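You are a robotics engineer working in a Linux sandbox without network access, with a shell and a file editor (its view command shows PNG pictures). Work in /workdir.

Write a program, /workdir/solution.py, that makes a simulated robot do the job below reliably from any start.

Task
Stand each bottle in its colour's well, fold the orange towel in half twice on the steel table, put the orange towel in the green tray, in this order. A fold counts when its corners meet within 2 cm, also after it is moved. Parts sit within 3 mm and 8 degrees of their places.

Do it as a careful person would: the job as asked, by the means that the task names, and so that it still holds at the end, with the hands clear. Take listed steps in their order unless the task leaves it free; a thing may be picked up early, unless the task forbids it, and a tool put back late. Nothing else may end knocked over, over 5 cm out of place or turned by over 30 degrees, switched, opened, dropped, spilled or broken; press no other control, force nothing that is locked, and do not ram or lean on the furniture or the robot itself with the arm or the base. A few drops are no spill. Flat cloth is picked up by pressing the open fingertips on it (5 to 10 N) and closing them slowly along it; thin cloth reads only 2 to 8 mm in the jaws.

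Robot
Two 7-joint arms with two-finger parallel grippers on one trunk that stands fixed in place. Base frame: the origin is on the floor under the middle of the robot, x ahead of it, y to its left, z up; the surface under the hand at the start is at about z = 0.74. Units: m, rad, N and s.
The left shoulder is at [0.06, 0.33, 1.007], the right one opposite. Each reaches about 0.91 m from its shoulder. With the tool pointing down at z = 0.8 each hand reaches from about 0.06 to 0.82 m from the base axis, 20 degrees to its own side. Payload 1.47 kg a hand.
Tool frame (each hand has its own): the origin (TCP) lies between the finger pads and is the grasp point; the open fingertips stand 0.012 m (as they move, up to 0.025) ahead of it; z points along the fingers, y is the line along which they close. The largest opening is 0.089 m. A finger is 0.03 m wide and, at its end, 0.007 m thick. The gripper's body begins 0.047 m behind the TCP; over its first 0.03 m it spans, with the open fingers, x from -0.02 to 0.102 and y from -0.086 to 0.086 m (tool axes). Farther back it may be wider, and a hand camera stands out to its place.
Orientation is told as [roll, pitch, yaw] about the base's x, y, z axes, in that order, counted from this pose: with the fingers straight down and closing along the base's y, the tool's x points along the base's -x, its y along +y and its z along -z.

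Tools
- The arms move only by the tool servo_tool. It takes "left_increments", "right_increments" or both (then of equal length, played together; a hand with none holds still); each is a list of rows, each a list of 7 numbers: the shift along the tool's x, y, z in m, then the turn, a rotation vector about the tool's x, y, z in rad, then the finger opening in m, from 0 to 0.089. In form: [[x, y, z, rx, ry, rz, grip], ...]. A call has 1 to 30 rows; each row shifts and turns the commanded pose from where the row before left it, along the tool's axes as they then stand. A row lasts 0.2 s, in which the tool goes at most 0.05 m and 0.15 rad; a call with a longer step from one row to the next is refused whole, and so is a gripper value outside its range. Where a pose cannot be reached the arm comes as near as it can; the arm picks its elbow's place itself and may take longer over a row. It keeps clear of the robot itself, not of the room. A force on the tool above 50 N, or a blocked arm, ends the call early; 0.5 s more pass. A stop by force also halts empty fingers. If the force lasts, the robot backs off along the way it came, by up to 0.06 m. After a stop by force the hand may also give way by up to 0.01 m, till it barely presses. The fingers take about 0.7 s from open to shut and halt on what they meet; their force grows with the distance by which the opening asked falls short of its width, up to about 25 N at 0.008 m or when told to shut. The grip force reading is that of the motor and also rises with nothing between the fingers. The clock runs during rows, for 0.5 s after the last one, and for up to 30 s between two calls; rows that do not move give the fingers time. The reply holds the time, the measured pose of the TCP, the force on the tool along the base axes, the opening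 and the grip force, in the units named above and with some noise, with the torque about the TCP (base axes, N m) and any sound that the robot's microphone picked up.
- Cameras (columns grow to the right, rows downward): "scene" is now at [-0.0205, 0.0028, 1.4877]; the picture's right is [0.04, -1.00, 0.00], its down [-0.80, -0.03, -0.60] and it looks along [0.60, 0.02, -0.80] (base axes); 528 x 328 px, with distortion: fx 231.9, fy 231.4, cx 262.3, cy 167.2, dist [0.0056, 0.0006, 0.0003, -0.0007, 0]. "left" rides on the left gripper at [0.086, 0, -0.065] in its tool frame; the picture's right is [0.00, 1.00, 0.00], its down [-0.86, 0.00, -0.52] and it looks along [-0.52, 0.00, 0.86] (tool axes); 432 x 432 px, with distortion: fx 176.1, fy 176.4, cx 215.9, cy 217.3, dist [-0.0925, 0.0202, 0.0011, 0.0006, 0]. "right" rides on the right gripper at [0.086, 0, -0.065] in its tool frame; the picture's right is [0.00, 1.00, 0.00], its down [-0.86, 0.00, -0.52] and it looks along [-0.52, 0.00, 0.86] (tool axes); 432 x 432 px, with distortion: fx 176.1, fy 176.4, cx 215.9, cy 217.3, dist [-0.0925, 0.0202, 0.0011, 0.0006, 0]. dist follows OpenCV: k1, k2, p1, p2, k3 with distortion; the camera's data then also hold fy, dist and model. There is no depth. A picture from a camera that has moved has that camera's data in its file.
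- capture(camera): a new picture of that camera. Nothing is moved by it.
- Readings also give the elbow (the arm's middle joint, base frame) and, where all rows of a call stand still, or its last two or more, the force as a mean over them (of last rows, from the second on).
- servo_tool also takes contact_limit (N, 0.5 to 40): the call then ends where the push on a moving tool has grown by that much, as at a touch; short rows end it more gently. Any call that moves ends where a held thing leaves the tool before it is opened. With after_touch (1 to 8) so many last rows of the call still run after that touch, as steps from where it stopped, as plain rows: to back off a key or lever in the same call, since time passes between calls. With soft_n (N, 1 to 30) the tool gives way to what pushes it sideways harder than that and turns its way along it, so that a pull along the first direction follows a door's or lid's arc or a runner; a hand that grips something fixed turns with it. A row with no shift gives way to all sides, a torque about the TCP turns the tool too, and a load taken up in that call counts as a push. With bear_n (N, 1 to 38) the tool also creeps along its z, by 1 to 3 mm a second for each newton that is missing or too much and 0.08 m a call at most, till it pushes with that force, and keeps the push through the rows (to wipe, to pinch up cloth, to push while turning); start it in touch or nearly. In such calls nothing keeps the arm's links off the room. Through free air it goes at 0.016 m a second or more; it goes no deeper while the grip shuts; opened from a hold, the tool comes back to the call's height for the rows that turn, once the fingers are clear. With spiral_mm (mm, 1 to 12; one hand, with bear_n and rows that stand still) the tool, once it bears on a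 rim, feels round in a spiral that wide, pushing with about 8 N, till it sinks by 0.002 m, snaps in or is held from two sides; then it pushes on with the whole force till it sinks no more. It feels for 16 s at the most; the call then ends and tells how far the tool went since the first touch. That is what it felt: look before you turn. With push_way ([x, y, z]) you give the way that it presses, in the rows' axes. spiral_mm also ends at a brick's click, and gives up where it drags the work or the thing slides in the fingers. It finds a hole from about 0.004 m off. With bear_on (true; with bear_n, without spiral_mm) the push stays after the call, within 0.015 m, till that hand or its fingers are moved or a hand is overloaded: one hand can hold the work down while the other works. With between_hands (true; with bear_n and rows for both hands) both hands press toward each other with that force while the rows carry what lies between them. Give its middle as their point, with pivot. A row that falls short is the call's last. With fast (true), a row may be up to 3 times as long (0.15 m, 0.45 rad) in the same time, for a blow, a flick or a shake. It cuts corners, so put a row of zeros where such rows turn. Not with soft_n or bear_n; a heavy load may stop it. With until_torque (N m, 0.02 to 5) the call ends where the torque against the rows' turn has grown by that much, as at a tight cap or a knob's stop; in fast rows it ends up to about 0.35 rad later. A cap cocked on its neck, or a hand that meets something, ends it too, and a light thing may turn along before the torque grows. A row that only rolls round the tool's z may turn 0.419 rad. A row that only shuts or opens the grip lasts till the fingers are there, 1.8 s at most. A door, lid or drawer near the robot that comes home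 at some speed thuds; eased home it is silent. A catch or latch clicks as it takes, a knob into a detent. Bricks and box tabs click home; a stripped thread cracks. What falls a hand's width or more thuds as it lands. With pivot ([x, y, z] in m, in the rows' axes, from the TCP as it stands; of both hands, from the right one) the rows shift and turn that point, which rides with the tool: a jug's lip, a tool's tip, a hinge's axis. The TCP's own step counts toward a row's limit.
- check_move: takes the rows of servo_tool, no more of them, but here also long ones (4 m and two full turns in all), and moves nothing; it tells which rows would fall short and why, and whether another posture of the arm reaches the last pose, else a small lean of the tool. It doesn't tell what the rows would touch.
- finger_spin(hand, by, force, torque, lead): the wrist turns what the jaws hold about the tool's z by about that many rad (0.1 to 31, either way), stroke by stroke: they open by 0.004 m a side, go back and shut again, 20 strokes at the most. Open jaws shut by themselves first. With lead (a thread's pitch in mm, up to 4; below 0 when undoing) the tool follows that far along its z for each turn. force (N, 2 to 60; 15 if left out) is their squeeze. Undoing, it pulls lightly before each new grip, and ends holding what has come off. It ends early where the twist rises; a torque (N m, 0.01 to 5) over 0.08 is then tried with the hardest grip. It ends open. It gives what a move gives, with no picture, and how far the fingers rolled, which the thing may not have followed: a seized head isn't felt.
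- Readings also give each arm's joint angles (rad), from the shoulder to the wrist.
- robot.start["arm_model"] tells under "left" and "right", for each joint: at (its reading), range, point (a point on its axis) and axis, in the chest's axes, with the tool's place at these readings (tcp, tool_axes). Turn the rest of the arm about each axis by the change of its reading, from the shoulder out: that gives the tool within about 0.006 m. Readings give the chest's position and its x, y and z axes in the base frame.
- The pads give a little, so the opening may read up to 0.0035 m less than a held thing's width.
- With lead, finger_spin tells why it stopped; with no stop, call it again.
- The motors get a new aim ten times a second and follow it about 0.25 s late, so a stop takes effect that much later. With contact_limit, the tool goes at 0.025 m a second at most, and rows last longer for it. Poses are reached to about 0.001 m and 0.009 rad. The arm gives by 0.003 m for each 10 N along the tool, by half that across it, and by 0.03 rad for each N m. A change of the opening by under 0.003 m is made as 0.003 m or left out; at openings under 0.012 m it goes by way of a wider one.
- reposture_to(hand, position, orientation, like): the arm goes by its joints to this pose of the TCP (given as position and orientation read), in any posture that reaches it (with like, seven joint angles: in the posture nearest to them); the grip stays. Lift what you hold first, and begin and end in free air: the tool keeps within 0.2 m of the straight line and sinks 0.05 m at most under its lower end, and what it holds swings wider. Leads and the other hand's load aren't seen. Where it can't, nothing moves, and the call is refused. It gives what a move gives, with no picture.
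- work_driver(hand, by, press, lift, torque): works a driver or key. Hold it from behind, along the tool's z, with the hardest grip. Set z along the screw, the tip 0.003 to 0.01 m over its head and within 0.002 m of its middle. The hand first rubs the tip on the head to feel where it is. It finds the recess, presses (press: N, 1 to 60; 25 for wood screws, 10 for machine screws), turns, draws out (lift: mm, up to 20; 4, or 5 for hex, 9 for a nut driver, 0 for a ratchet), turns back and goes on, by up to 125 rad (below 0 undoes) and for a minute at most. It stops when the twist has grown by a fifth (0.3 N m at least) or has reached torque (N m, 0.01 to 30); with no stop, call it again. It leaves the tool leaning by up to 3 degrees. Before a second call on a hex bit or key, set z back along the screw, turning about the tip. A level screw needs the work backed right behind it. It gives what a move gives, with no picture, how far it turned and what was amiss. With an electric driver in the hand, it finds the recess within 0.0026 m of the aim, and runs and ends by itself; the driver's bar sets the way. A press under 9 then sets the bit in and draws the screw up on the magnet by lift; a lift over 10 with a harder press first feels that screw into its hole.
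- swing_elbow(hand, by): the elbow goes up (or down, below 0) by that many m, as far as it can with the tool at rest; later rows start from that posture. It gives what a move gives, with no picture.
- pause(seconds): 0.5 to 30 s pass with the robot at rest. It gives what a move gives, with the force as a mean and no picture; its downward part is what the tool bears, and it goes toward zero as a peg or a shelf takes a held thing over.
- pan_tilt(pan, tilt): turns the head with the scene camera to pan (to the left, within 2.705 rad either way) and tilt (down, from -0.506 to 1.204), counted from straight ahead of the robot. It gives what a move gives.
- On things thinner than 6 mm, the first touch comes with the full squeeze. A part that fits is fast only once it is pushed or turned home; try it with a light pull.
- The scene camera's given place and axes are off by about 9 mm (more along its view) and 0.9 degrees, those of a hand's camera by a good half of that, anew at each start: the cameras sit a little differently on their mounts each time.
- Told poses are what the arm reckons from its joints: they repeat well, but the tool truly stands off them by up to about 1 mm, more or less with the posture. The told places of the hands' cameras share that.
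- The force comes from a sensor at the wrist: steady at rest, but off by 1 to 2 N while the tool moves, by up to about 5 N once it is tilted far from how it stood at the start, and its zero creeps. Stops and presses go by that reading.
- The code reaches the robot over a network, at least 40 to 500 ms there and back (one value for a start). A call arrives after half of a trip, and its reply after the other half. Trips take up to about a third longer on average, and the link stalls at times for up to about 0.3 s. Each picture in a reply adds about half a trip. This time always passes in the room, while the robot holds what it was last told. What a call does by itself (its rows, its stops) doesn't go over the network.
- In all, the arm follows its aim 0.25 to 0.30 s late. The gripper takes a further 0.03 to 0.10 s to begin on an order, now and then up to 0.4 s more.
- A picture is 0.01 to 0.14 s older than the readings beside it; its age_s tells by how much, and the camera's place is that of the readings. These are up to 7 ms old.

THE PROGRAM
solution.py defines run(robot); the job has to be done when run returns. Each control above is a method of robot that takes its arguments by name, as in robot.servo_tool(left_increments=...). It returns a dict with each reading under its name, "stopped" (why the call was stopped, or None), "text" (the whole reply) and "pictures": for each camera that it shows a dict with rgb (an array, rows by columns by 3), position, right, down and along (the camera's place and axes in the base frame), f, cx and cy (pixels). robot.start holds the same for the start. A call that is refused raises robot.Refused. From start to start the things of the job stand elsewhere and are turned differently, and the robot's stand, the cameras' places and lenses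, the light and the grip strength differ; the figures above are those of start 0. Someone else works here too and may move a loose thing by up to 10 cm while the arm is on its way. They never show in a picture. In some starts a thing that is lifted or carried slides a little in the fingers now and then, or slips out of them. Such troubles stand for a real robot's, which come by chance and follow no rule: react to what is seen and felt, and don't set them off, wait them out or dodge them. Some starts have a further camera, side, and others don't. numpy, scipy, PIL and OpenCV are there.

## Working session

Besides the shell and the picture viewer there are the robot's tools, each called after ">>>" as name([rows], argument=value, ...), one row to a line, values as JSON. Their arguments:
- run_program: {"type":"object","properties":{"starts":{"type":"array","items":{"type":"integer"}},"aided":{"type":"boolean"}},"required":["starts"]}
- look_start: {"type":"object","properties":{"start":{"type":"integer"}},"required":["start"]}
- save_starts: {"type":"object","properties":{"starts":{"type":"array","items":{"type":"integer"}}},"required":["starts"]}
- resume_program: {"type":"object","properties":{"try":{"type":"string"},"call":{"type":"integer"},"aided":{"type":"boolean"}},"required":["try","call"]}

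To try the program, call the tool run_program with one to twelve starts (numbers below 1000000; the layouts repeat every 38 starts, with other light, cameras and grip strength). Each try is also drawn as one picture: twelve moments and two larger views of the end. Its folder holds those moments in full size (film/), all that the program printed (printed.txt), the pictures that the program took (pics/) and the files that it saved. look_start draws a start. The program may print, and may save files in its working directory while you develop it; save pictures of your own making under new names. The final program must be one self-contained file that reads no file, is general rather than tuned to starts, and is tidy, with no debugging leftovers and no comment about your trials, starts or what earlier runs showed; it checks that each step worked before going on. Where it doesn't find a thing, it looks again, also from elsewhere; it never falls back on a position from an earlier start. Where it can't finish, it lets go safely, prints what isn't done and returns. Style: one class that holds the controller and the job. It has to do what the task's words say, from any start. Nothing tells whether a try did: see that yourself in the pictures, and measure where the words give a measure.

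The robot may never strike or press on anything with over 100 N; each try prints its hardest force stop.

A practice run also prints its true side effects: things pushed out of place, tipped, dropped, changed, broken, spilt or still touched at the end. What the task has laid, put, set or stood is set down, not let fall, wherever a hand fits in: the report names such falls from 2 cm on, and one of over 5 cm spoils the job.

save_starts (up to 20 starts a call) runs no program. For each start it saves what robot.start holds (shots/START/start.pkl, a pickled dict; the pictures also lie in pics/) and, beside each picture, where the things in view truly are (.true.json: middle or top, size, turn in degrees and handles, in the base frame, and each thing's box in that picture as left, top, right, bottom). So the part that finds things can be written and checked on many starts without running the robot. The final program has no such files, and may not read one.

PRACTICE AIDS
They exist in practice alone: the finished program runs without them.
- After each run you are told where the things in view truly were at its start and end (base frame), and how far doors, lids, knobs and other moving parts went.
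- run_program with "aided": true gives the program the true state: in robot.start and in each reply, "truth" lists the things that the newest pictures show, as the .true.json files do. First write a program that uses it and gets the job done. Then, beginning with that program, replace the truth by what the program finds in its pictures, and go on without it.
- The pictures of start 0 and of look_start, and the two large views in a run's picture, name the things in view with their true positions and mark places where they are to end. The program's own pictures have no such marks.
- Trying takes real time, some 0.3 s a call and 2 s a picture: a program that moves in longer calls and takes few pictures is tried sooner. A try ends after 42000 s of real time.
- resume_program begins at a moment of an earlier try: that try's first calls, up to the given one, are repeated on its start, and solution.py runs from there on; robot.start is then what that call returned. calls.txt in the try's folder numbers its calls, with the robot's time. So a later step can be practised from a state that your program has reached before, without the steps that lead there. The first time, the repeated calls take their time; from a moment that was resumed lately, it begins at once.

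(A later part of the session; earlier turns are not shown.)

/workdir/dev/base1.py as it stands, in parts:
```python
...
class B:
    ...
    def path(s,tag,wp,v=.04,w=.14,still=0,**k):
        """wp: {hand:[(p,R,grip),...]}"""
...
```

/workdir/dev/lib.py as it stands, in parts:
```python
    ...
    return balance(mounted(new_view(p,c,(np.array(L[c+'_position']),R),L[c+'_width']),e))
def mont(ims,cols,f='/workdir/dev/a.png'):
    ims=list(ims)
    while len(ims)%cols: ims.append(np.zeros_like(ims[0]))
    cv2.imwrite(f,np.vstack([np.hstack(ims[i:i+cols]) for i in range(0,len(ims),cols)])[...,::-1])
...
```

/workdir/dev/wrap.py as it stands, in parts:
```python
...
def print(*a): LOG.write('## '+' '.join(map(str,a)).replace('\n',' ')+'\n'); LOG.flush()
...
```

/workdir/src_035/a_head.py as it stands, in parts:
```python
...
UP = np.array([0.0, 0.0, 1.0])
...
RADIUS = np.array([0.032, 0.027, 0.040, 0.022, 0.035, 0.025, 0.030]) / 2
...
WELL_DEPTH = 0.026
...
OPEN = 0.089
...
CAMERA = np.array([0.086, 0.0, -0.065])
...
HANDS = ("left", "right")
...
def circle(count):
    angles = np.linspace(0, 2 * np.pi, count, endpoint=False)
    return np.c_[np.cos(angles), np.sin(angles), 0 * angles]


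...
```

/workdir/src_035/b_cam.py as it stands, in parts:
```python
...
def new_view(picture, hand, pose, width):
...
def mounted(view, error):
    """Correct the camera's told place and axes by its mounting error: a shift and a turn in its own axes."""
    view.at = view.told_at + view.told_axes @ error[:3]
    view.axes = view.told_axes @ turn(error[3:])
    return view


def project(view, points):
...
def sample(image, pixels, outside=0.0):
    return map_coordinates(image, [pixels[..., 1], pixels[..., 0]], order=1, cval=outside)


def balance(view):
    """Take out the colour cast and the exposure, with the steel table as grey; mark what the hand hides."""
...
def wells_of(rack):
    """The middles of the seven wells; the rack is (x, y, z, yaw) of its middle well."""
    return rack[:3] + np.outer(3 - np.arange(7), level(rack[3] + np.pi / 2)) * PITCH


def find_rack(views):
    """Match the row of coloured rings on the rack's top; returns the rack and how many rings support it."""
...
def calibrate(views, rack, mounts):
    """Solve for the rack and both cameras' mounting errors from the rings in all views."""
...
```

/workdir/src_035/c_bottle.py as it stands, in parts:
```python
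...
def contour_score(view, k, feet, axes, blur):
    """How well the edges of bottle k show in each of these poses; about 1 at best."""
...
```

>>> run_program(starts=[60790,757635,358800,513161,553049,512412,190654,416916,18104,823346,67553,608571])

```text
start 60790: the program ran to its end; ended at 641 s after 333 calls; force stops 0; side effects: none; picture: runs/035_start60790/film.png
truly, at the start (base frame, m): red care bottle middle [0.471, 0.352, 0.784], turned 85.0 degrees; yellow care bottle middle [0.427, 0.234, 0.779], turned 172.0 degrees; blue care bottle middle [0.718, 0.35, 0.774], turned -52.0 degrees; green care bottle middle [0.408, 0.181, 0.787], turned -91.0 degrees; white care bottle middle [0.628, 0.345, 0.777], turned 168.0 degrees; purple care bottle middle [0.495, 0.229, 0.782], turned 79.0 degrees; pink care bottle middle [0.48, 0.465, 0.772], turned 176.0 degrees; orange towel middle [0.549, -0.029, 0.741], its own corners [[0.416, -0.253, 0.741], [0.696, -0.235, 0.741], [0.675, 0.186, 0.741], [0.396, 0.168, 0.741]], 100% lying open; steel table top [0.74, -0.05, 0.74], turned -90.0 degrees; tray top [0.661, -0.437, 0.744], turned -96.0 degrees; green tray middle [0.661, -0.437, 0.755], turned -96.0 degrees
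truly, at the end (base frame, m): red care bottle middle [0.74, 0.114, 0.789], turned 54.0 degrees; yellow care bottle middle [0.74, 0.059, 0.784], turned 157.0 degrees; blue care bottle middle [0.739, 0.004, 0.779], turned -50.0 degrees; green care bottle middle [0.74, -0.05, 0.792], turned -75.0 degrees; white care bottle middle [0.74, -0.105, 0.782], turned 138.0 degrees; purple care bottle middle [0.74, -0.16, 0.787], turned 110.0 degrees; pink care bottle middle [0.739, -0.214, 0.777], turned -175.0 degrees; orange towel middle [0.654, -0.433, 0.749], its own corners [[0.558, -0.359, 0.751], [0.559, -0.358, 0.748], [0.559, -0.361, 0.746], [0.567, -0.358, 0.745]], 27% lying open; steel table top [0.74, -0.05, 0.74], turned -90.0 degrees; tray top [0.661, -0.437, 0.744], turned -96.0 degrees

start 757635: the program ran to its end; ended at 627 s after 312 calls; force stops 0; side effects: none; picture: runs/035_start757635/film.png
truly, at the start (base frame, m): red care bottle middle [0.476, 0.532, 0.784], turned 165.0 degrees; yellow care bottle middle [0.738, 0.503, 0.779], turned 30.0 degrees; blue care bottle middle [0.748, 0.315, 0.774], turned -22.0 degrees; green care bottle middle [0.584, 0.364, 0.787], turned -121.0 degrees; white care bottle middle [0.534, 0.321, 0.777], turned 80.0 degrees; purple care bottle middle [0.679, 0.477, 0.782], turned 134.0 degrees; pink care bottle middle [0.667, 0.422, 0.772], turned -9.0 degrees; orange towel middle [0.608, 0.049, 0.741], its own corners [[0.467, -0.17, 0.741], [0.747, -0.163, 0.741], [0.745, 0.257, 0.741], [0.465, 0.253, 0.741]], 100% lying open; steel table top [0.79, 0.05, 0.74], turned -90.0 degrees; tray top [0.718, -0.352, 0.744], turned -74.0 degrees
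truly, at the end (base frame, m): red care bottle middle [0.79, 0.215, 0.789], turned 77.0 degrees; yellow care bottle middle [0.79, 0.16, 0.784], turned -44.0 degrees; blue care bottle middle [0.79, 0.105, 0.779], turned -22.0 degrees; green care bottle middle [0.79, 0.05, 0.792], turned -117.0 degrees; white care bottle middle [0.79, -0.005, 0.782], turned 51.0 degrees; purple care bottle middle [0.789, -0.06, 0.787], turned 135.0 degrees; pink care bottle middle [0.789, -0.115, 0.777], turned -129.0 degrees; orange towel middle [0.586, 0.046, 0.741], its own corners [[0.439, -0.168, 0.741], [0.719, -0.168, 0.741], [0.729, 0.249, 0.741], [0.449, 0.255, 0.741]], 100% lying open; steel table top [0.79, 0.05, 0.74], turned -90.0 degrees; tray top [0.718, -0.352, 0.744], turned -74.0 degrees
Stopped: these bottles are not in their wells: red. Not done: standing the bottles in their wells; folding the towel; putting the towel in the tray.

start 358800: the program ran to its end; ended at 527 s after 264 calls; force stops 0; side effects: none; picture: runs/035_start358800/film.png
truly, at the start (base frame, m): red care bottle middle [0.672, 0.308, 0.784], turned 9.0 degrees; yellow care bottle middle [0.452, 0.258, 0.779], turned -79.0 degrees; blue care bottle middle [0.461, 0.418, 0.774], turned -7.0 degrees; green care bottle middle [0.399, 0.262, 0.787], turned -108.0 degrees; white care bottle middle [0.67, 0.394, 0.777], turned 150.0 degrees; purple care bottle middle [0.554, 0.255, 0.782], turned 164.0 degrees; pink care bottle middle [0.562, 0.424, 0.772], turned 146.0 degrees; orange towel middle [0.552, 0.018, 0.741], its own corners [[0.408, -0.199, 0.741], [0.688, -0.196, 0.741], [0.689, 0.226, 0.741], [0.409, 0.223, 0.741]], 100% lying open; steel table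 top [0.74, 0.0, 0.74], turned -90.0 degrees; tray top [0.613, -0.395, 0.744], turned -94.0 degrees
truly, at the end (base frame, m): red care bottle middle [0.74, 0.165, 0.789], turned -66.0 degrees; yellow care bottle middle [0.74, 0.11, 0.784], turned -138.0 degrees; blue care bottle middle [0.74, 0.055, 0.779], turned -23.0 degrees; green care bottle middle [0.74, 0.0, 0.792], turned -93.0 degrees; white care bottle middle [0.74, -0.055, 0.782], turned 150.0 degrees; purple care bottle middle [0.74, -0.11, 0.787], turned -166.0 degrees; pink care bottle middle [0.739, -0.165, 0.777], turned 56.0 degrees; orange towel middle [0.607, -0.395, 0.749], its own corners [[0.51, -0.324, 0.75], [0.51, -0.322, 0.748], [0.509, -0.327, 0.747], [0.514, -0.328, 0.745]], 27% lying open; steel table top [0.74, 0.0, 0.74], turned -90.0 degrees; tray top [0.613, -0.395, 0.744], turned -94.0 degrees; green tray middle [0.613, -0.395, 0.755], turned -94.0 degrees

start 513161: the program ran to its end; ended at 815 s after 426 calls; force stops 0; side effects: none; picture: runs/035_start513161/film.png
truly, at the start (base frame, m): red care bottle middle [0.638, 0.367, 0.784], turned 9.0 degrees; yellow care bottle middle [0.438, 0.195, 0.779], turned -170.0 degrees; blue care bottle middle [0.705, 0.255, 0.774], turned -82.0 degrees; green care bottle middle [0.6, 0.315, 0.787], turned -98.0 degrees; white care bottle middle [0.512, 0.219, 0.777], turned -95.0 degrees; purple care bottle middle [0.539, 0.533, 0.782], turned 108.0 degrees; pink care bottle middle [0.444, 0.269, 0.772], turned -140.0 degrees; orange towel middle [0.538, -0.044, 0.741], its own corners [[0.39, -0.259, 0.741], [0.67, -0.261, 0.741], [0.679, 0.162, 0.741], [0.399, 0.164, 0.741]], 100% lying open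; steel table top [0.74, -0.05, 0.74], turned -90.0 degrees; tray top [0.645, -0.456, 0.744], turned -94.0 degrees
truly, at the end (base frame, m): red care bottle middle [0.739, 0.114, 0.789], turned -84.0 degrees; yellow care bottle middle [0.739, 0.06, 0.784], turned 130.0 degrees; blue care bottle middle [0.739, 0.004, 0.779], turned -82.0 degrees; green care bottle middle [0.739, -0.051, 0.792], turned -158.0 degrees; white care bottle middle [0.74, -0.106, 0.782], turned -121.0 degrees; purple care bottle middle [0.74, -0.161, 0.787], turned -96.0 degrees; pink care bottle middle [0.74, -0.216, 0.777], turned -125.0 degrees; orange towel middle [0.639, -0.461, 0.75], its own corners [[0.543, -0.39, 0.75], [0.542, -0.389, 0.748], [0.541, -0.391, 0.747], [0.546, -0.392, 0.745]], 27% lying open; steel table top [0.74, -0.05, 0.74], turned -90.0 degrees; tray top [0.645, -0.456, 0.744], turned -94.0 degrees; green tray middle [0.645, -0.456, 0.755], turned -94.0 degrees

start 553049: the program ran to its end; ended at 593 s after 248 calls; force stops 0; side effects: none; picture: runs/035_start553049/film.png
truly, at the start (base frame, m): red care bottle middle [0.447, 0.402, 0.784], turned 113.0 degrees; yellow care bottle middle [0.415, 0.281, 0.779], turned 158.0 degrees; blue care bottle middle [0.513, 0.258, 0.774], turned 77.0 degrees; green care bottle middle [0.544, 0.399, 0.787], turned -104.0 degrees; white care bottle middle [0.634, 0.5, 0.777], turned -28.0 degrees; purple care bottle middle [0.35, 0.361, 0.782], turned 133.0 degrees; pink care bottle middle [0.566, 0.335, 0.772], turned -75.0 degrees; orange towel middle [0.523, 0.009, 0.742], its own corners [[0.377, -0.206, 0.741], [0.654, -0.206, 0.751], [0.655, 0.213, 0.762], [0.384, 0.215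, 0.741]], 99% lying open; steel table top [0.69, 0.0, 0.74], turned -90.0 degrees; tray top [0.499, -0.384, 0.744], turned -73.0 degrees; green tray middle [0.499, -0.384, 0.755], turned -73.0 degrees
truly, at the end (base frame, m): red care bottle middle [0.69, 0.165, 0.789], turned 8.0 degrees; yellow care bottle middle [0.689, 0.111, 0.784], turned 81.0 degrees; blue care bottle middle [0.69, 0.056, 0.779], turned -73.0 degrees; green care bottle middle [0.689, -0.001, 0.792], turned 169.0 degrees; white care bottle middle [0.689, -0.054, 0.782], turned -43.0 degrees; purple care bottle middle [0.689, -0.111, 0.787], turned 59.0 degrees; pink care bottle middle [0.689, -0.166, 0.777], turned -148.0 degrees; orange towel middle [0.494, -0.385, 0.75], its own corners [[0.38, -0.345, 0.752], [0.38, -0.347, 0.747], [0.381, -0.358, 0.745], [0.388, -0.363, 0.745]], 27% lying open; steel table top [0.69, 0.0, 0.74], turned -90.0 degrees; tray top [0.499, -0.384, 0.744], turned -73.0 degrees; green tray middle [0.499, -0.384, 0.755], turned -73.0 degrees

start 512412: the program ran to its end; ended at 538 s after 245 calls; force stops 0; side effects: none; picture: runs/035_start512412/film.png
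truly, at the start (base frame, m): red care bottle middle [0.399, 0.354, 0.784], turned -130.0 degrees; yellow care bottle middle [0.601, 0.23, 0.779], turned -137.0 degrees; blue care bottle middle [0.579, 0.339, 0.774], turned -74.0 degrees; green care bottle middle [0.589, 0.397, 0.787], turned -96.0 degrees; white care bottle middle [0.533, 0.209, 0.777], turned 42.0 degrees; purple care bottle middle [0.45, 0.445, 0.782], turned -42.0 degrees; pink care bottle middle [0.476, 0.38, 0.772], turned -1.0 degrees; orange towel middle [0.488, -0.033, 0.741], its own corners [[0.316, -0.229, 0.741], [0.594, -0.264, 0.741], [0.652, 0.155, 0.741], [0.374, 0.19, 0.741]], 100% lying open; steel table top [0.69, -0.05, 0.74], turned -90.0 degrees; tray top [0.608, -0.432, 0.744], turned -67.0 degrees
truly, at the end (base frame, m): red care bottle middle [0.69, 0.114, 0.789], turned 140.0 degrees; yellow care bottle middle [0.69, 0.06, 0.784], turned 148.0 degrees; blue care bottle middle [0.689, 0.004, 0.779], turned -118.0 degrees; green care bottle middle [0.69, -0.05, 0.792], turned -171.0 degrees; white care bottle middle [0.69, -0.105, 0.782], turned -4.0 degrees; purple care bottle middle [0.689, -0.161, 0.787], turned -147.0 degrees; pink care bottle middle [0.689, -0.216, 0.777], turned -150.0 degrees; orange towel middle [0.608, -0.437, 0.749], its own corners [[0.495, -0.415, 0.751], [0.493, -0.414, 0.748], [0.486, -0.418, 0.747], [0.492, -0.418, 0.745]], 27% lying open; steel table top [0.69, -0.05, 0.74], turned -90.0 degrees; tray top [0.608, -0.432, 0.744], turned -67.0 degrees; green tray middle [0.608, -0.432, 0.755], turned -67.0 degrees

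start 190654: the program ran to its end; ended at 501 s after 247 calls; force stops 0; side effects: none; picture: runs/035_start190654/film.png
truly, at the start (base frame, m): red care bottle middle [0.402, 0.22, 0.784], turned -123.0 degrees; yellow care bottle middle [0.582, 0.204, 0.779], turned 113.0 degrees; blue care bottle middle [0.432, 0.465, 0.774], turned -141.0 degrees; green care bottle middle [0.557, 0.276, 0.787], turned -109.0 degrees; white care bottle middle [0.354, 0.308, 0.777], turned 119.0 degrees; purple care bottle middle [0.603, 0.325, 0.782], turned 81.0 degrees; pink care bottle middle [0.532, 0.42, 0.772], turned -179.0 degrees; orange towel middle [0.548, -0.03, 0.747], its own corners [[0.419, -0.255, 0.741], [0.688, -0.236, 0.771], [0.673, 0.18, 0.76], [0.397, 0.166, 0.741]], 100% lying open; steel table top [0.69, -0.05, 0.74], turned -90.0 degrees; tray top [0.511, -0.453, 0.744], turned -86.0 degrees
truly, at the end (base frame, m): red care bottle middle [0.69, 0.114, 0.789], turned 162.0 degrees; yellow care bottle middle [0.689, 0.06, 0.784], turned 38.0 degrees; blue care bottle middle [0.688, 0.005, 0.779], turned -154.0 degrees; green care bottle middle [0.689, -0.051, 0.792], turned 176.0 degrees; white care bottle middle [0.688, -0.106, 0.782], turned 134.0 degrees; purple care bottle middle [0.688, -0.16, 0.787], turned 65.0 degrees; pink care bottle middle [0.689, -0.216, 0.777], turned 136.0 degrees; orange towel middle [0.507, -0.455, 0.749], its own corners [[0.406, -0.395, 0.75], [0.405, -0.393, 0.748], [0.401, -0.396, 0.746], [0.407, -0.394, 0.745]], 27% lying open; steel table top [0.69, -0.05, 0.74], turned -90.0 degrees; tray top [0.511, -0.453, 0.744], turned -86.0 degrees; green tray middle [0.511, -0.453,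 0.755], turned -86.0 degrees

start 416916: the program ran to its end; ended at 529 s after 302 calls; force stops 0; side effects: fc yellow on the floor; picture: runs/035_start416916/film.png
truly, at the start (base frame, m): red care bottle middle [0.689, 0.254, 0.784], turned -136.0 degrees; yellow care bottle middle [0.396, 0.423, 0.779], turned -174.0 degrees; blue care bottle middle [0.419, 0.227, 0.774], turned -59.0 degrees; green care bottle middle [0.584, 0.265, 0.787], turned -109.0 degrees; white care bottle middle [0.358, 0.342, 0.777], turned 100.0 degrees; purple care bottle middle [0.617, 0.362, 0.782], turned -99.0 degrees; pink care bottle middle [0.514, 0.228, 0.772], turned 125.0 degrees; orange towel middle [0.527, -0.062, 0.742], its own corners [[0.383, -0.277, 0.741], [0.659, -0.275, 0.746], [0.652, 0.141, 0.77], [0.389, 0.145, 0.741]], 98% lying open; steel table top [0.69, -0.05, 0.74], turned -90.0 degrees; tray top [0.553, -0.396, 0.744], turned -94.0 degrees; green tray middle [0.553, -0.396, 0.755], turned -94.0 degrees
truly, at the end (base frame, m): red care bottle middle [0.69, 0.115, 0.789], turned -135.0 degrees; yellow care bottle middle [0.349, 0.695, 0.014], turned -31.0 degrees; blue care bottle middle [0.689, 0.004, 0.779], turned -118.0 degrees; green care bottle middle [0.689, -0.051, 0.792], turned 177.0 degrees; white care bottle middle [0.688, -0.106, 0.782], turned 85.0 degrees; purple care bottle middle [0.689, -0.161, 0.787], turned -143.0 degrees; pink care bottle middle [0.689, -0.215, 0.777], turned 81.0 degrees; orange towel middle [0.501, -0.062, 0.741], its own corners [[0.356, -0.277, 0.741], [0.634, -0.274, 0.741], [0.643, 0.141, 0.741], [0.363, 0.146, 0.741]], 100% lying open; steel table top [0.69, -0.05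, 0.74], turned -90.0 degrees; tray top [0.553, -0.396, 0.744], turned -94.0 degrees; green tray middle [0.553, -0.396, 0.755], turned -94.0 degrees
Stopped: these bottles are not in their wells: yellow. Not done: standing the bottles in their wells; folding the towel; putting the towel in the tray.

start 18104: the program ran to its end; ended at 636 s after 294 calls; force stops 0; side effects: none; picture: runs/035_start18104/film.png
truly, at the start (base frame, m): red care bottle middle [0.646, 0.315, 0.784], turned 59.0 degrees; yellow care bottle middle [0.584, 0.392, 0.779], turned -37.0 degrees; blue care bottle middle [0.466, 0.319, 0.774], turned -79.0 degrees; green care bottle middle [0.535, 0.312, 0.787], turned -87.0 degrees; white care bottle middle [0.585, 0.46, 0.777], turned -69.0 degrees; purple care bottle middle [0.629, 0.209, 0.782], turned 63.0 degrees; pink care bottle middle [0.515, 0.399, 0.772], turned 118.0 degrees; orange towel middle [0.598, -0.057, 0.741], its own corners [[0.443, -0.267, 0.741], [0.723, -0.278, 0.741], [0.745, 0.144, 0.741], [0.466, 0.155, 0.741]], 100% lying open; steel table top [0.79, -0.05, 0.74], turned -90.0 degrees; tray top [0.62, -0.439, 0.744], turned -87.0 degrees; green tray middle [0.62, -0.439, 0.755], turned -87.0 degrees
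truly, at the end (base frame, m): red care bottle middle [0.79, 0.115, 0.789], turned -1.0 degrees; yellow care bottle middle [0.789, 0.06, 0.784], turned -25.0 degrees; blue care bottle middle [0.789, 0.005, 0.779], turned -93.0 degrees; green care bottle middle [0.789, -0.05, 0.792], turned -100.0 degrees; white care bottle middle [0.789, -0.105, 0.782], turned 172.0 degrees; purple care bottle middle [0.79, -0.161, 0.787], turned 94.0 degrees; pink care bottle middle [0.789, -0.215, 0.777], turned 29.0 degrees; orange towel middle [0.617, -0.442, 0.749], its own corners [[0.516, -0.376, 0.75], [0.515, -0.375, 0.748], [0.514, -0.382, 0.747], [0.519, -0.381, 0.745]], 27% lying open; steel table top [0.79, -0.05, 0.74], turned -90.0 degrees; tray top [0.62, -0.439, 0.744], turned -87.0 degrees; green tray middle [0.62, -0.439, 0.755], turned -87.0 degrees

start 823346: the program ran to its end; ended at 455 s after 233 calls; force stops 0; side effects: none; picture: runs/035_start823346/film.png
truly, at the start (base frame, m): red care bottle middle [0.562, 0.313, 0.784], turned 152.0 degrees; yellow care bottle middle [0.361, 0.324, 0.779], turned -174.0 degrees; blue care bottle middle [0.494, 0.585, 0.774], turned 47.0 degrees; green care bottle middle [0.548, 0.466, 0.787], turned -67.0 degrees; white care bottle middle [0.453, 0.463, 0.777], turned -168.0 degrees; purple care bottle middle [0.593, 0.402, 0.782], turned -5.0 degrees; pink care bottle middle [0.647, 0.359, 0.772], turned -6.0 degrees; orange towel middle [0.467, 0.053, 0.741], its own corners [[0.318, -0.161, 0.741], [0.598, -0.164, 0.741], [0.609, 0.258, 0.741], [0.329, 0.261, 0.741]], 100% lying open; steel table top [0.69, 0.05, 0.74], turned -90.0 degrees; tray top [0.585, -0.375, 0.744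], turned -84.0 degrees; leaflet middle [0.871, -0.071, 0.873], turned -85.0 degrees; green tray middle [0.585, -0.375, 0.755], turned -84.0 degrees
truly, at the end (base frame, m): red care bottle middle [0.69, 0.214, 0.789], turned 62.0 degrees; yellow care bottle middle [0.689, 0.159, 0.784], turned 96.0 degrees; blue care bottle middle [0.69, 0.105, 0.779], turned 16.0 degrees; green care bottle middle [0.689, 0.049, 0.792], turned -172.0 degrees; white care bottle middle [0.689, -0.005, 0.782], turned 177.0 degrees; purple care bottle middle [0.69, -0.061, 0.787], turned -110.0 degrees; pink care bottle middle [0.689, -0.115, 0.777], turned -112.0 degrees; orange towel middle [0.58, -0.374, 0.75], its own corners [[0.474, -0.316, 0.749], [0.475, -0.316, 0.748], [0.472, -0.323, 0.747], [0.478, -0.323, 0.745]], 26% lying open; steel table top [0.69, 0.05, 0.74], turned -90.0 degrees; tray top [0.585, -0.375, 0.744], turned -84.0 degrees; green tray middle [0.585, -0.375, 0.755], turned -84.0 degrees

start 67553: the program ran to its end; ended at 909 s after 481 calls; force stops 1, the hardest at 67 N; side effects: none; picture: runs/035_start67553/film.png
truly, at the start (base frame, m): red care bottle middle [0.703, 0.218, 0.784], turned -55.0 degrees; yellow care bottle middle [0.451, 0.405, 0.779], turned 15.0 degrees; blue care bottle middle [0.438, 0.275, 0.774], turned 81.0 degrees; green care bottle middle [0.491, 0.297, 0.787], turned -90.0 degrees; white care bottle middle [0.513, 0.364, 0.777], turned 171.0 degrees; purple care bottle middle [0.583, 0.441, 0.782], turned 49.0 degrees; pink care bottle middle [0.452, 0.211, 0.772], turned 20.0 degrees; orange towel middle [0.556, -0.052, 0.741], its own corners [[0.398, -0.258, 0.741], [0.678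, -0.273, 0.741], [0.702, 0.14, 0.75], [0.429, 0.163, 0.741]], 100% lying open; steel table top [0.74, -0.05, 0.74], turned -90.0 degrees; tray top [0.629, -0.445, 0.744], turned -113.0 degrees
truly, at the end (base frame, m): red care bottle middle [0.74, 0.115, 0.789], turned -114.0 degrees; yellow care bottle middle [0.739, 0.06, 0.784], turned -75.0 degrees; blue care bottle middle [0.74, 0.005, 0.779], turned 21.0 degrees; green care bottle middle [0.739, -0.05, 0.792], turned -150.0 degrees; white care bottle middle [0.739, -0.106, 0.782], turned -82.0 degrees; purple care bottle middle [0.739, -0.16, 0.787], turned 35.0 degrees; pink care bottle middle [0.739, -0.215, 0.777], turned -56.0 degrees; orange towel middle [0.624, -0.442, 0.749], its own corners [[0.556, -0.344, 0.75], [0.557, -0.343, 0.748], [0.552, -0.346, 0.746], [0.561, -0.346, 0.745]], 27% lying open; steel table top [0.74, -0.05, 0.74], turned -90.0 degrees; tray top [0.629, -0.445, 0.744], turned -113.0 degrees; green tray middle [0.629, -0.445, 0.755], turned -113.0 degrees

start 608571: the program ran to its end; ended at 485 s after 245 calls; force stops 0; side effects: none; picture: runs/035_start608571/film.png
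truly, at the start (base frame, m): red care bottle middle [0.506, 0.213, 0.784], turned -108.0 degrees; yellow care bottle middle [0.39, 0.247, 0.779], turned 179.0 degrees; blue care bottle middle [0.655, 0.364, 0.774], turned 48.0 degrees; green care bottle middle [0.507, 0.336, 0.787], turned -103.0 degrees; white care bottle middle [0.66, 0.244, 0.777], turned 155.0 degrees; purple care bottle middle [0.504, 0.413, 0.782], turned 170.0 degrees; pink care bottle middle [0.487, 0.523, 0.772], turned -61.0 degrees; orange towel middle [0.527, -0.058, 0.742], its own corners [[0.384, -0.274, 0.741], [0.661, -0.269, 0.752], [0.652, 0.148, 0.766], [0.386, 0.146, 0.741]], 97% lying open; steel table top [0.69, -0.05, 0.74], turned -90.0 degrees; tray top [0.636, -0.462, 0.744], turned -74.0 degrees; leaflet middle [0.847, -0.048, 0.873], turned -84.0 degrees
truly, at the end (base frame, m): red care bottle middle [0.69, 0.115, 0.789], turned 177.0 degrees; yellow care bottle middle [0.69, 0.06, 0.784], turned 104.0 degrees; blue care bottle middle [0.69, 0.005, 0.779], turned 48.0 degrees; green care bottle middle [0.69, -0.05, 0.792], turned -178.0 degrees; white care bottle middle [0.69, -0.105, 0.782], turned 170.0 degrees; purple care bottle middle [0.689, -0.161, 0.787], turned 97.0 degrees; pink care bottle middle [0.69, -0.215, 0.777], turned -121.0 degrees; orange towel middle [0.632, -0.47, 0.75], its own corners [[0.517, -0.438, 0.75], [0.516, -0.437, 0.748], [0.515, -0.439, 0.747], [0.521, -0.437, 0.745]], 27% lying open; steel table top [0.69, -0.05, 0.74], turned -90.0 degrees; tray top [0.636, -0.462, 0.744], turned -74.0 degrees; green tray middle [0.636, -0.462, 0.755], turned -74.0 degrees
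```

```bash
cd /workdir; ls runs/035_start757635 runs/035_start757635/pics | head -120 | tr '\n' ' '; echo; head -5 runs/035_start757635/calls.txt; tail -5 runs/035_start757635/calls.txt; cat runs/035_start757635/pics/$(ls runs/035_start757635/pics | grep json | tail -1)
```

```text
runs/035_start757635: calls.txt film film.png pics printed.txt solution.py  runs/035_start757635/pics: 000_left.json 000_left.png 000_right.json 000_right.png 000_scene.json 000_scene.png 002_right.json 002_right.png 005_left.json 005_left.png 010_right.json 010_right.png 021_right.json 021_right.png 024_right.json 024_right.png 026_right.json 026_right.png 029_right.json 029_right.png 031_right.json 031_right.png 035_left.json 035_left.png 038_left.json 038_left.png 040_left.json 040_left.png 043_left.json 043_left.png 047_left.json 047_left.png 051_left.json 051_left.png 054_left.json 054_left.png 058_left.json 058_left.png 063_left.json 063_left.png 066_left.json 066_left.png 086_right.json 086_right.png 088_right.json 088_right.png 108_left.json 108_left.png 111_left.json 111_left.png 130_left.json 130_left.png 133_left.json 133_left.png 150_left.json 150_left.png 153_left.json 153_left.png 171_left.json 171_left.png 174_left.json 174_left.png 192_left.json 192_left.png 194_left.json 194_left.png 212_left.json 212_left.png 214_left.json 214_left.png 223_left.json 223_left.png 226_left.json 226_left.png 229_left.json 229_left.png 233_left.json 233_left.png 237_left.json 237_left.png 255_right.json 255_right.png 257_right.json 257_right.png 275_right.json 275_right.png 278_right.json 278_right.png 281_right.json 281_right.png 285_left.json 285_left.png 289_left.json 289_left.png 292_left.json 292_left.png 295_left.json 295_left.png 299_left.json 299_left.png 302_left.json 302_left.png 305_left.json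 305_left.png 310_right.json 310_right.png 313_right.json 313_right.png 316_right.json 316_right.png 319_right.json 
1 3.6 s reposture_to
2 3.8 s capture
3 7.5 s reposture_to
4 7.7 s capture
5 9.9 s reposture_to
307 617.3 s capture
308 621.4 s reposture_to
309 622.5 s servo_tool
310 622.7 s capture
311 626.6 s reposture_to
{"position": [0.5112, 0.0531, 1.0657], "right": [0.0007, -1.0, -0.0011], "down": [-0.9814, -0.0005, -0.1921], "along": [0.1922, 0.0012, -0.9814], "f": 176.1, "cx": 215.9, "cy": 217.3, "fy": 176.4, "dist": [-0.0925, 0.0202, 0.0011, 0.0006, 0], "model": "radial", "age_s": 0.045}
```

View /workdir/runs/035_start416916/film.png

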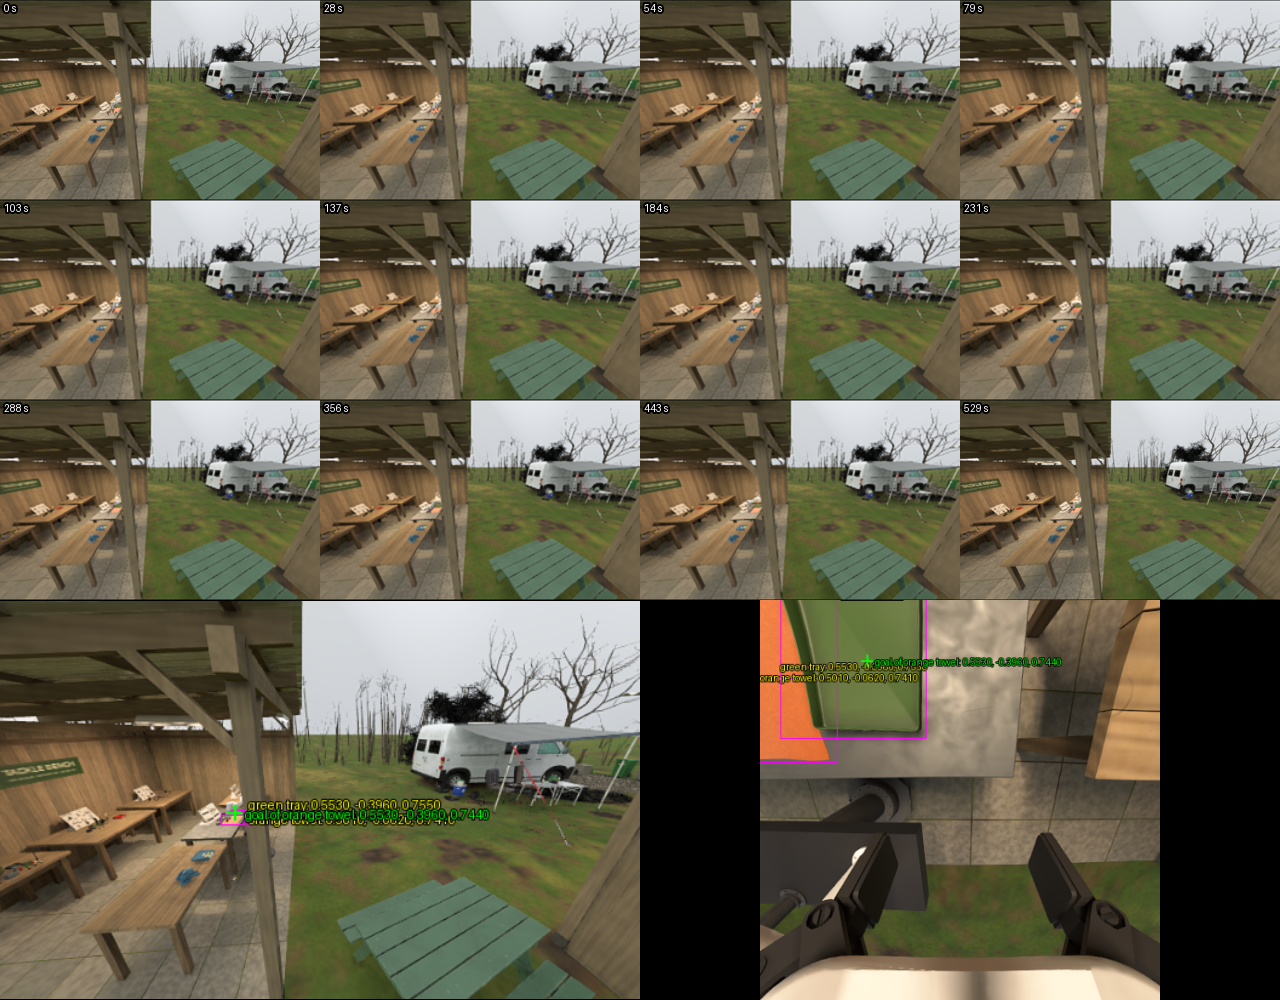

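```bash
cd /workdir; cat > dev/pics.py <<'EOF'
import sys,glob,cv2,numpy as np
# pics.py RUN_START cols size n1 n2 ... | a-b
d=glob.glob('/workdir/runs/0%s_start%s/pics'%tuple(sys.argv[1].split('_')))[0]; cols,W=int(sys.argv[2]),int(sys.argv[3])
fs=sorted(glob.glob(d+'/*.png')); sel=[]
for a in sys.argv[4:]:
    lo,_,hi=a.partition('-'); sel+=[f for f in fs if int(lo)<=int(f.split('/')[-1][:3])<=int(hi or lo)]
ims=[]
for f in sel:
    im=cv2.resize(cv2.imread(f),(W,W),interpolation=cv2.INTER_CUBIC); cv2.putText(im,f.split('/')[-1][:5],(4,W-6),0,.6,(255,0,0),2); ims.append(im)
while len(ims)%cols: ims.append(ims[0]*0)
cv2.imwrite('/workdir/dev/a.png',np.vstack([np.hstack(ims[i:i+cols]) for i in range(0,len(ims),cols)]))
EOF
python3 dev/pics.py 35_757635 4 432 212-281; ls runs/035_start416916/pics | grep png | tr '\n' ' '
```

```text
000_left.png 000_right.png 000_scene.png 000_side.png 002_right.png 005_left.png 009_right.png 013_right.png 016_right.png 020_right.png 031_right.png 034_right.png 036_right.png 039_right.png 041_right.png 045_left.png 048_left.png 050_left.png 053_left.png 057_left.png 061_left.png 064_left.png 068_left.png 075_right.png 077_right.png 097_left.png 100_left.png 106_left.png 109_left.png 113_left.png 116_left.png 122_right.png 124_right.png 144_left.png 146_left.png 164_left.png 166_left.png 175_left.png 178_left.png 181_left.png 185_left.png 189_left.png 192_left.png 196_left.png 200_right.png 203_right.png 207_right.png 211_left.png 213_left.png 230_left.png 232_left.png 249_left.png 251_left.png 269_right.png 273_left.png 276_left.png 279_left.png 282_left.png 287_left.png 290_left.png 293_left.png 297_right.png 300_right.png 304_right.png 307_right.png 311_left.png 314_left.png 317_left.png 321_left.png 325_left.png 328_left.png 331_left.png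 335_right.png 338_right.png 342_right.png 345_right.png 
```

View /workdir/dev/a.png

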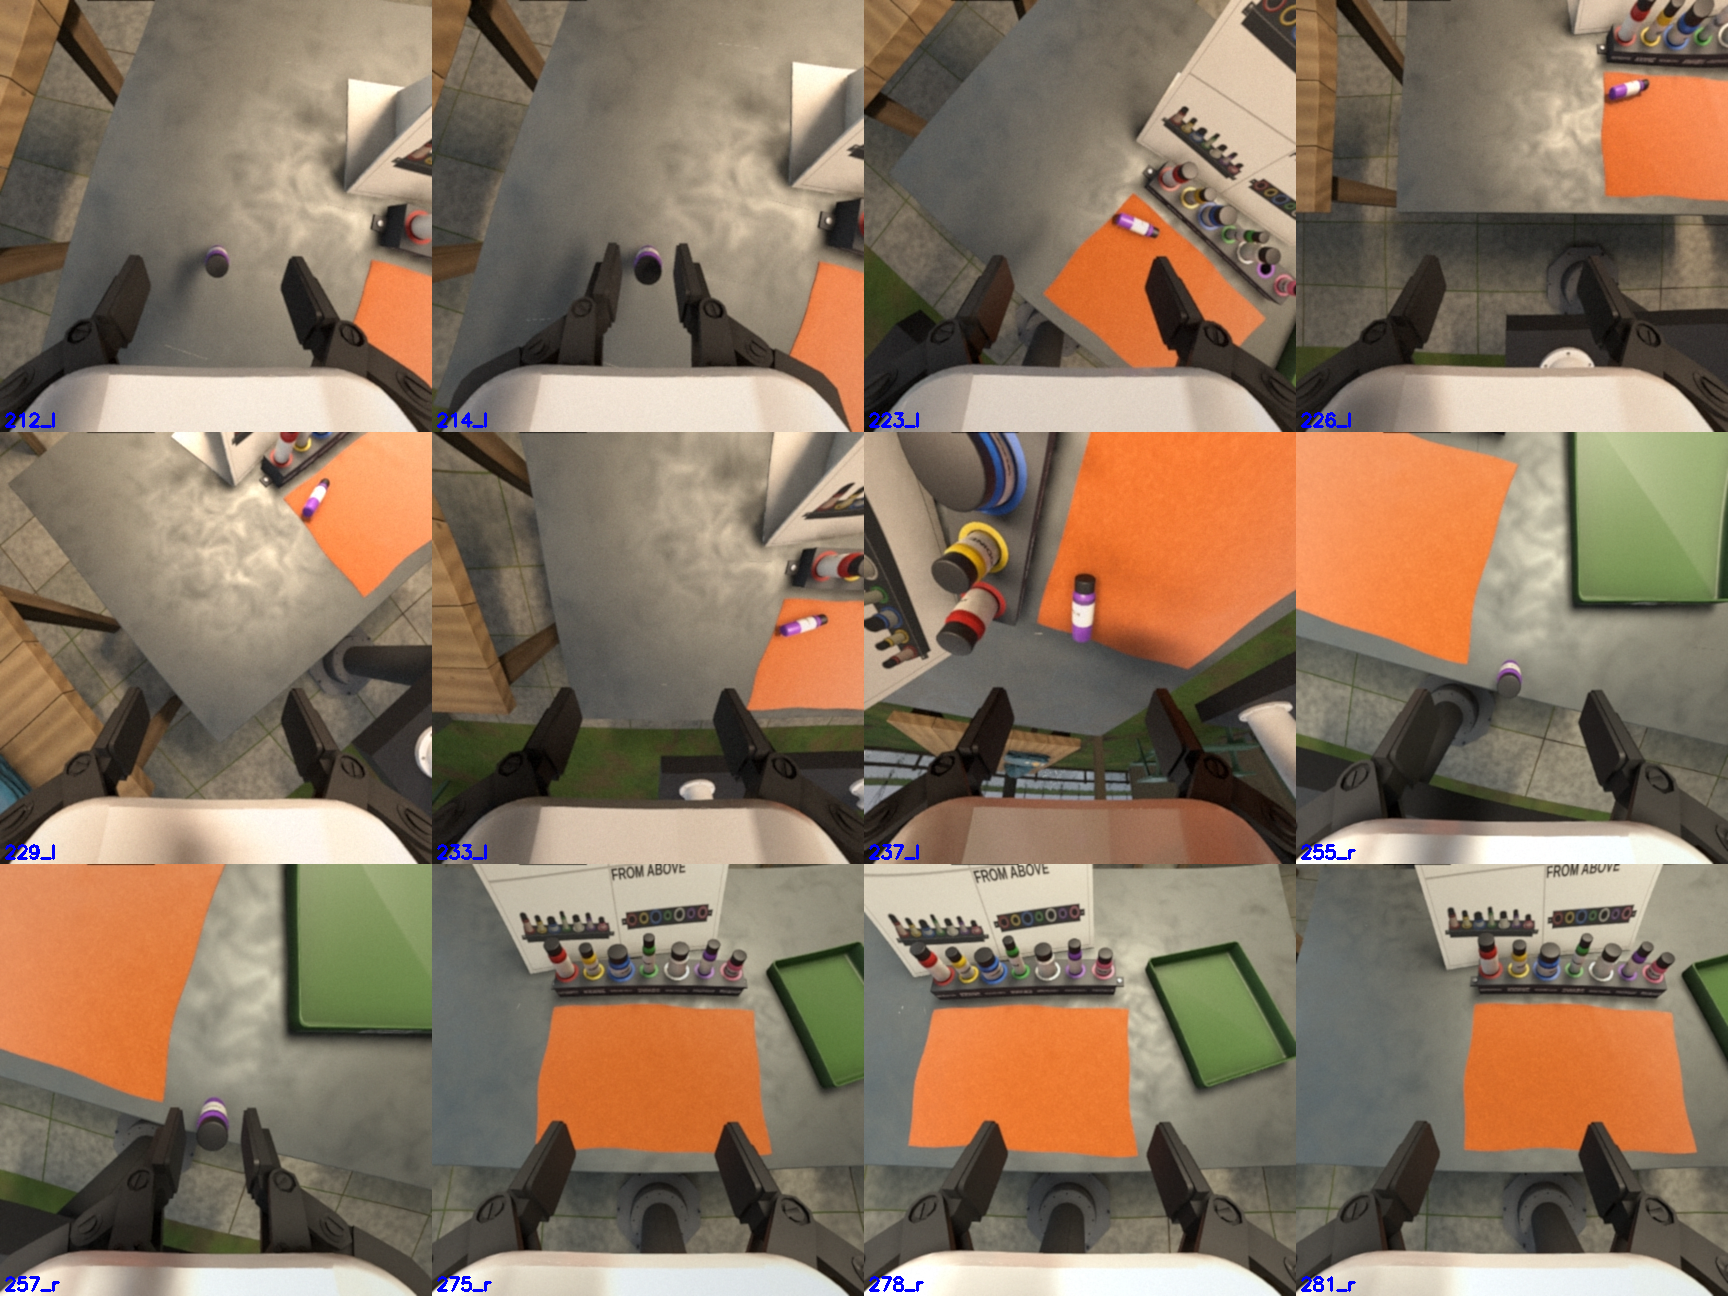

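```bash
cd /workdir; cat > dev/un.py <<'EOF'
# load the pictures of an unaided run
import glob,json,os,numpy as np
exec(''.join(open(f).read() for f in sorted(glob.glob('/workdir/src/[a-g]_*.py'))))
CA=np.array([[0,1,0],[-0.8572,0,-0.515],[-0.515,0,0.8572]]).T
def load(f,width=OPEN):
    j=json.load(open(f[:-3]+'json')); j['rgb']=cv2.imread(f)[...,::-1]
    A=np.array([j['right'],j['down'],j['along']]).T@CA.T
    v=new_view(j,f.split('_')[-1][:-4],(np.array(j['position'])-A@CAMERA,A),width); v.n=int(os.path.basename(f)[:3]); return v
def run_views(d):
    vs=[load(f) for f in sorted(glob.glob(d+'/pics/*.png')) if not os.path.basename(f).startswith('000')]
    for v in vs: balance(mounted(v,np.zeros(6)))
    i=next(i for i in range(2,len(vs)) if [v.hand for v in vs[i:i+8]]==['right']*4+['left']*4)
    rack,_=find_rack([vs[i-1]]); rack,m,s=calibrate(vs[i:i+8],rack,{h:np.zeros(6) for h in HANDS})
    for v in vs: mounted(v,m[v.hand])
    return vs,rack,m,s
EOF
cat > /tmp/t.py <<'EOF'
import sys; sys.path.insert(0,'/workdir/dev')
from un import *
np.set_printoptions(precision=2,suppress=True,linewidth=200)
for d in sorted(glob.glob('/workdir/runs/035_start*')):
    vs,rack,m,s=run_views(d); print(d[-7:],(rack*1000).round(1),s)
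    for v in vs:
        p,A=v.pose
        if v.hand=='right' and abs(p[2]-.96)<.004 and abs(np.arctan2(A[0,2],-A[2,2])-.74)<.03:
            W=wells_of(rack)
            print('  ',v.n,'hole',np.array([sample(v.value,project(v,W[k]+circle(8)*.4*RADIUS[k])).mean() for k in range(7)]),'cont',np.array([contour_score(v,k,(W[k]-UP*WELL_DEPTH)[None],UP,.8)[0] for k in range(7)]))
EOF
python3 /tmp/t.py; python3 dev/pics.py 35_416916 4 432 57-68 144-207
```

```text
rt18104 [790.8 -49.5 770.1  -1.1] {'left': np.int64(18), 'right': np.int64(27)}
   253 hole [1.15 0.92 0.88 0.85 1.11 0.76 0.95] cont [0.85 0.93 0.78 0.92 0.96 1.06 0.85]
t190654 [688.8 -51.3 769.6  -0.6] {'left': 26, 'right': 27}
   211 hole [1.06 0.98 1.06 0.97 1.09 0.94 1.03] cont [0.8  0.82 0.77 0.77 0.86 0.88 0.7 ]
t358800 [740.1   0.1 769.8   1.2] {'left': 26, 'right': 27}
   229 hole [1.25 1.24 1.12 1.19 1.36 1.16 1.24] cont [0.94 0.96 0.88 0.9  0.85 1.02 0.9 ]
t416916 [688.3 -50.3 771.3  -0.3] {'left': 27, 'right': 27}
   269 hole [1.27 0.2  0.99 1.03 1.36 1.04 1.14] cont [0.76 0.2  0.68 0.74 0.61 0.87 0.62]
   307 hole [1.27 0.2  1.02 1.07 1.38 1.08 1.19] cont [0.76 0.19 0.71 0.71 0.58 0.88 0.62]
   345 hole [1.3  0.19 1.01 1.05 1.34 1.02 1.15] cont [0.79 0.15 0.72 0.73 0.59 0.87 0.68]
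t512412 [689.8 -50.6 768.9  -1.3] {'left': 27, 'right': 27}
   210 hole [1.14 1.09 1.01 0.91 1.19 1.13 0.99] cont [0.84 0.81 0.66 0.8  0.77 0.76 0.65]
t513161 [739.3 -51.1 770.3  -0.7] {'left': 27, 'right': 27}
   404 hole [1.22 1.13 0.99 1.12 1.14 1.11 1.05] cont [0.96 0.89 0.71 1.   0.96 0.89 0.71]
t553049 [689.8   1.1 770.1  -3. ] {'left': 27, 'right': 27}
   213 hole [1.09 1.12 0.92 1.05 1.05 0.9  0.88] cont [0.91 0.89 0.82 0.74 0.93 0.92 0.94]
rt60790 [738.9 -49.8 770.5  -2.3] {'left': 26, 'right': 27}
   305 hole [1.28 1.28 1.13 1.2  1.34 1.16 1.11] cont [0.83 0.82 0.82 0.76 0.96 1.   0.86]
t608571 [689.5 -50.3 770.1  -0.9] {'left': 27, 'right': 27}
   209 hole [1.33 1.25 1.23 1.13 1.31 1.21 1.04] cont [0.88 0.85 0.83 0.77 0.91 0.87 0.82]
rt67553 [740.  -49.5 770.8  -1.9] {'left': 27, 'right': 26}
   448 hole [1.09 0.96 0.97 0.9  1.01 0.89 0.91] cont [0.53 0.65 0.41 0.66 0.65 0.75 0.61]
t757635 [789.   52.  773.8   4.8] {'left': np.int64(19), 'right': np.int64(15)}
   275 hole [1.06 0.95 0.94 0.83 1.09 0.89 0.9 ] cont [0.17 0.37 0.41 0.34 0.37 0.36 0.38]
   278 hole [1.06 0.87 0.89 0.83 1.07 0.95 0.92] cont [0.13 0.41 0.42 0.36 0.38 0.34 0.4 ]
   281 hole [1.1  0.97 0.93 0.69 1.03 0.75 0.83] cont [0.2  0.34 0.32 0.42 0.29 0.27 0.25]
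   319 hole [1.05 0.92 0.91 0.73 1.07 0.86 0.91] cont [0.17 0.37 0.34 0.33 0.33 0.35 0.39]
   357 hole [1.03 0.96 0.91 0.8  1.1  0.88 0.85] cont [0.19 0.37 0.4  0.36 0.36 0.36 0.38]
t823346 [688.3  50.5 770.6  -3.6] {'left': 26, 'right': 27}
   194 hole [1.34 1.29 1.27 1.25 1.38 1.15 1.06] cont [0.88 0.74 0.74 0.74 0.82 0.86 0.72]
```

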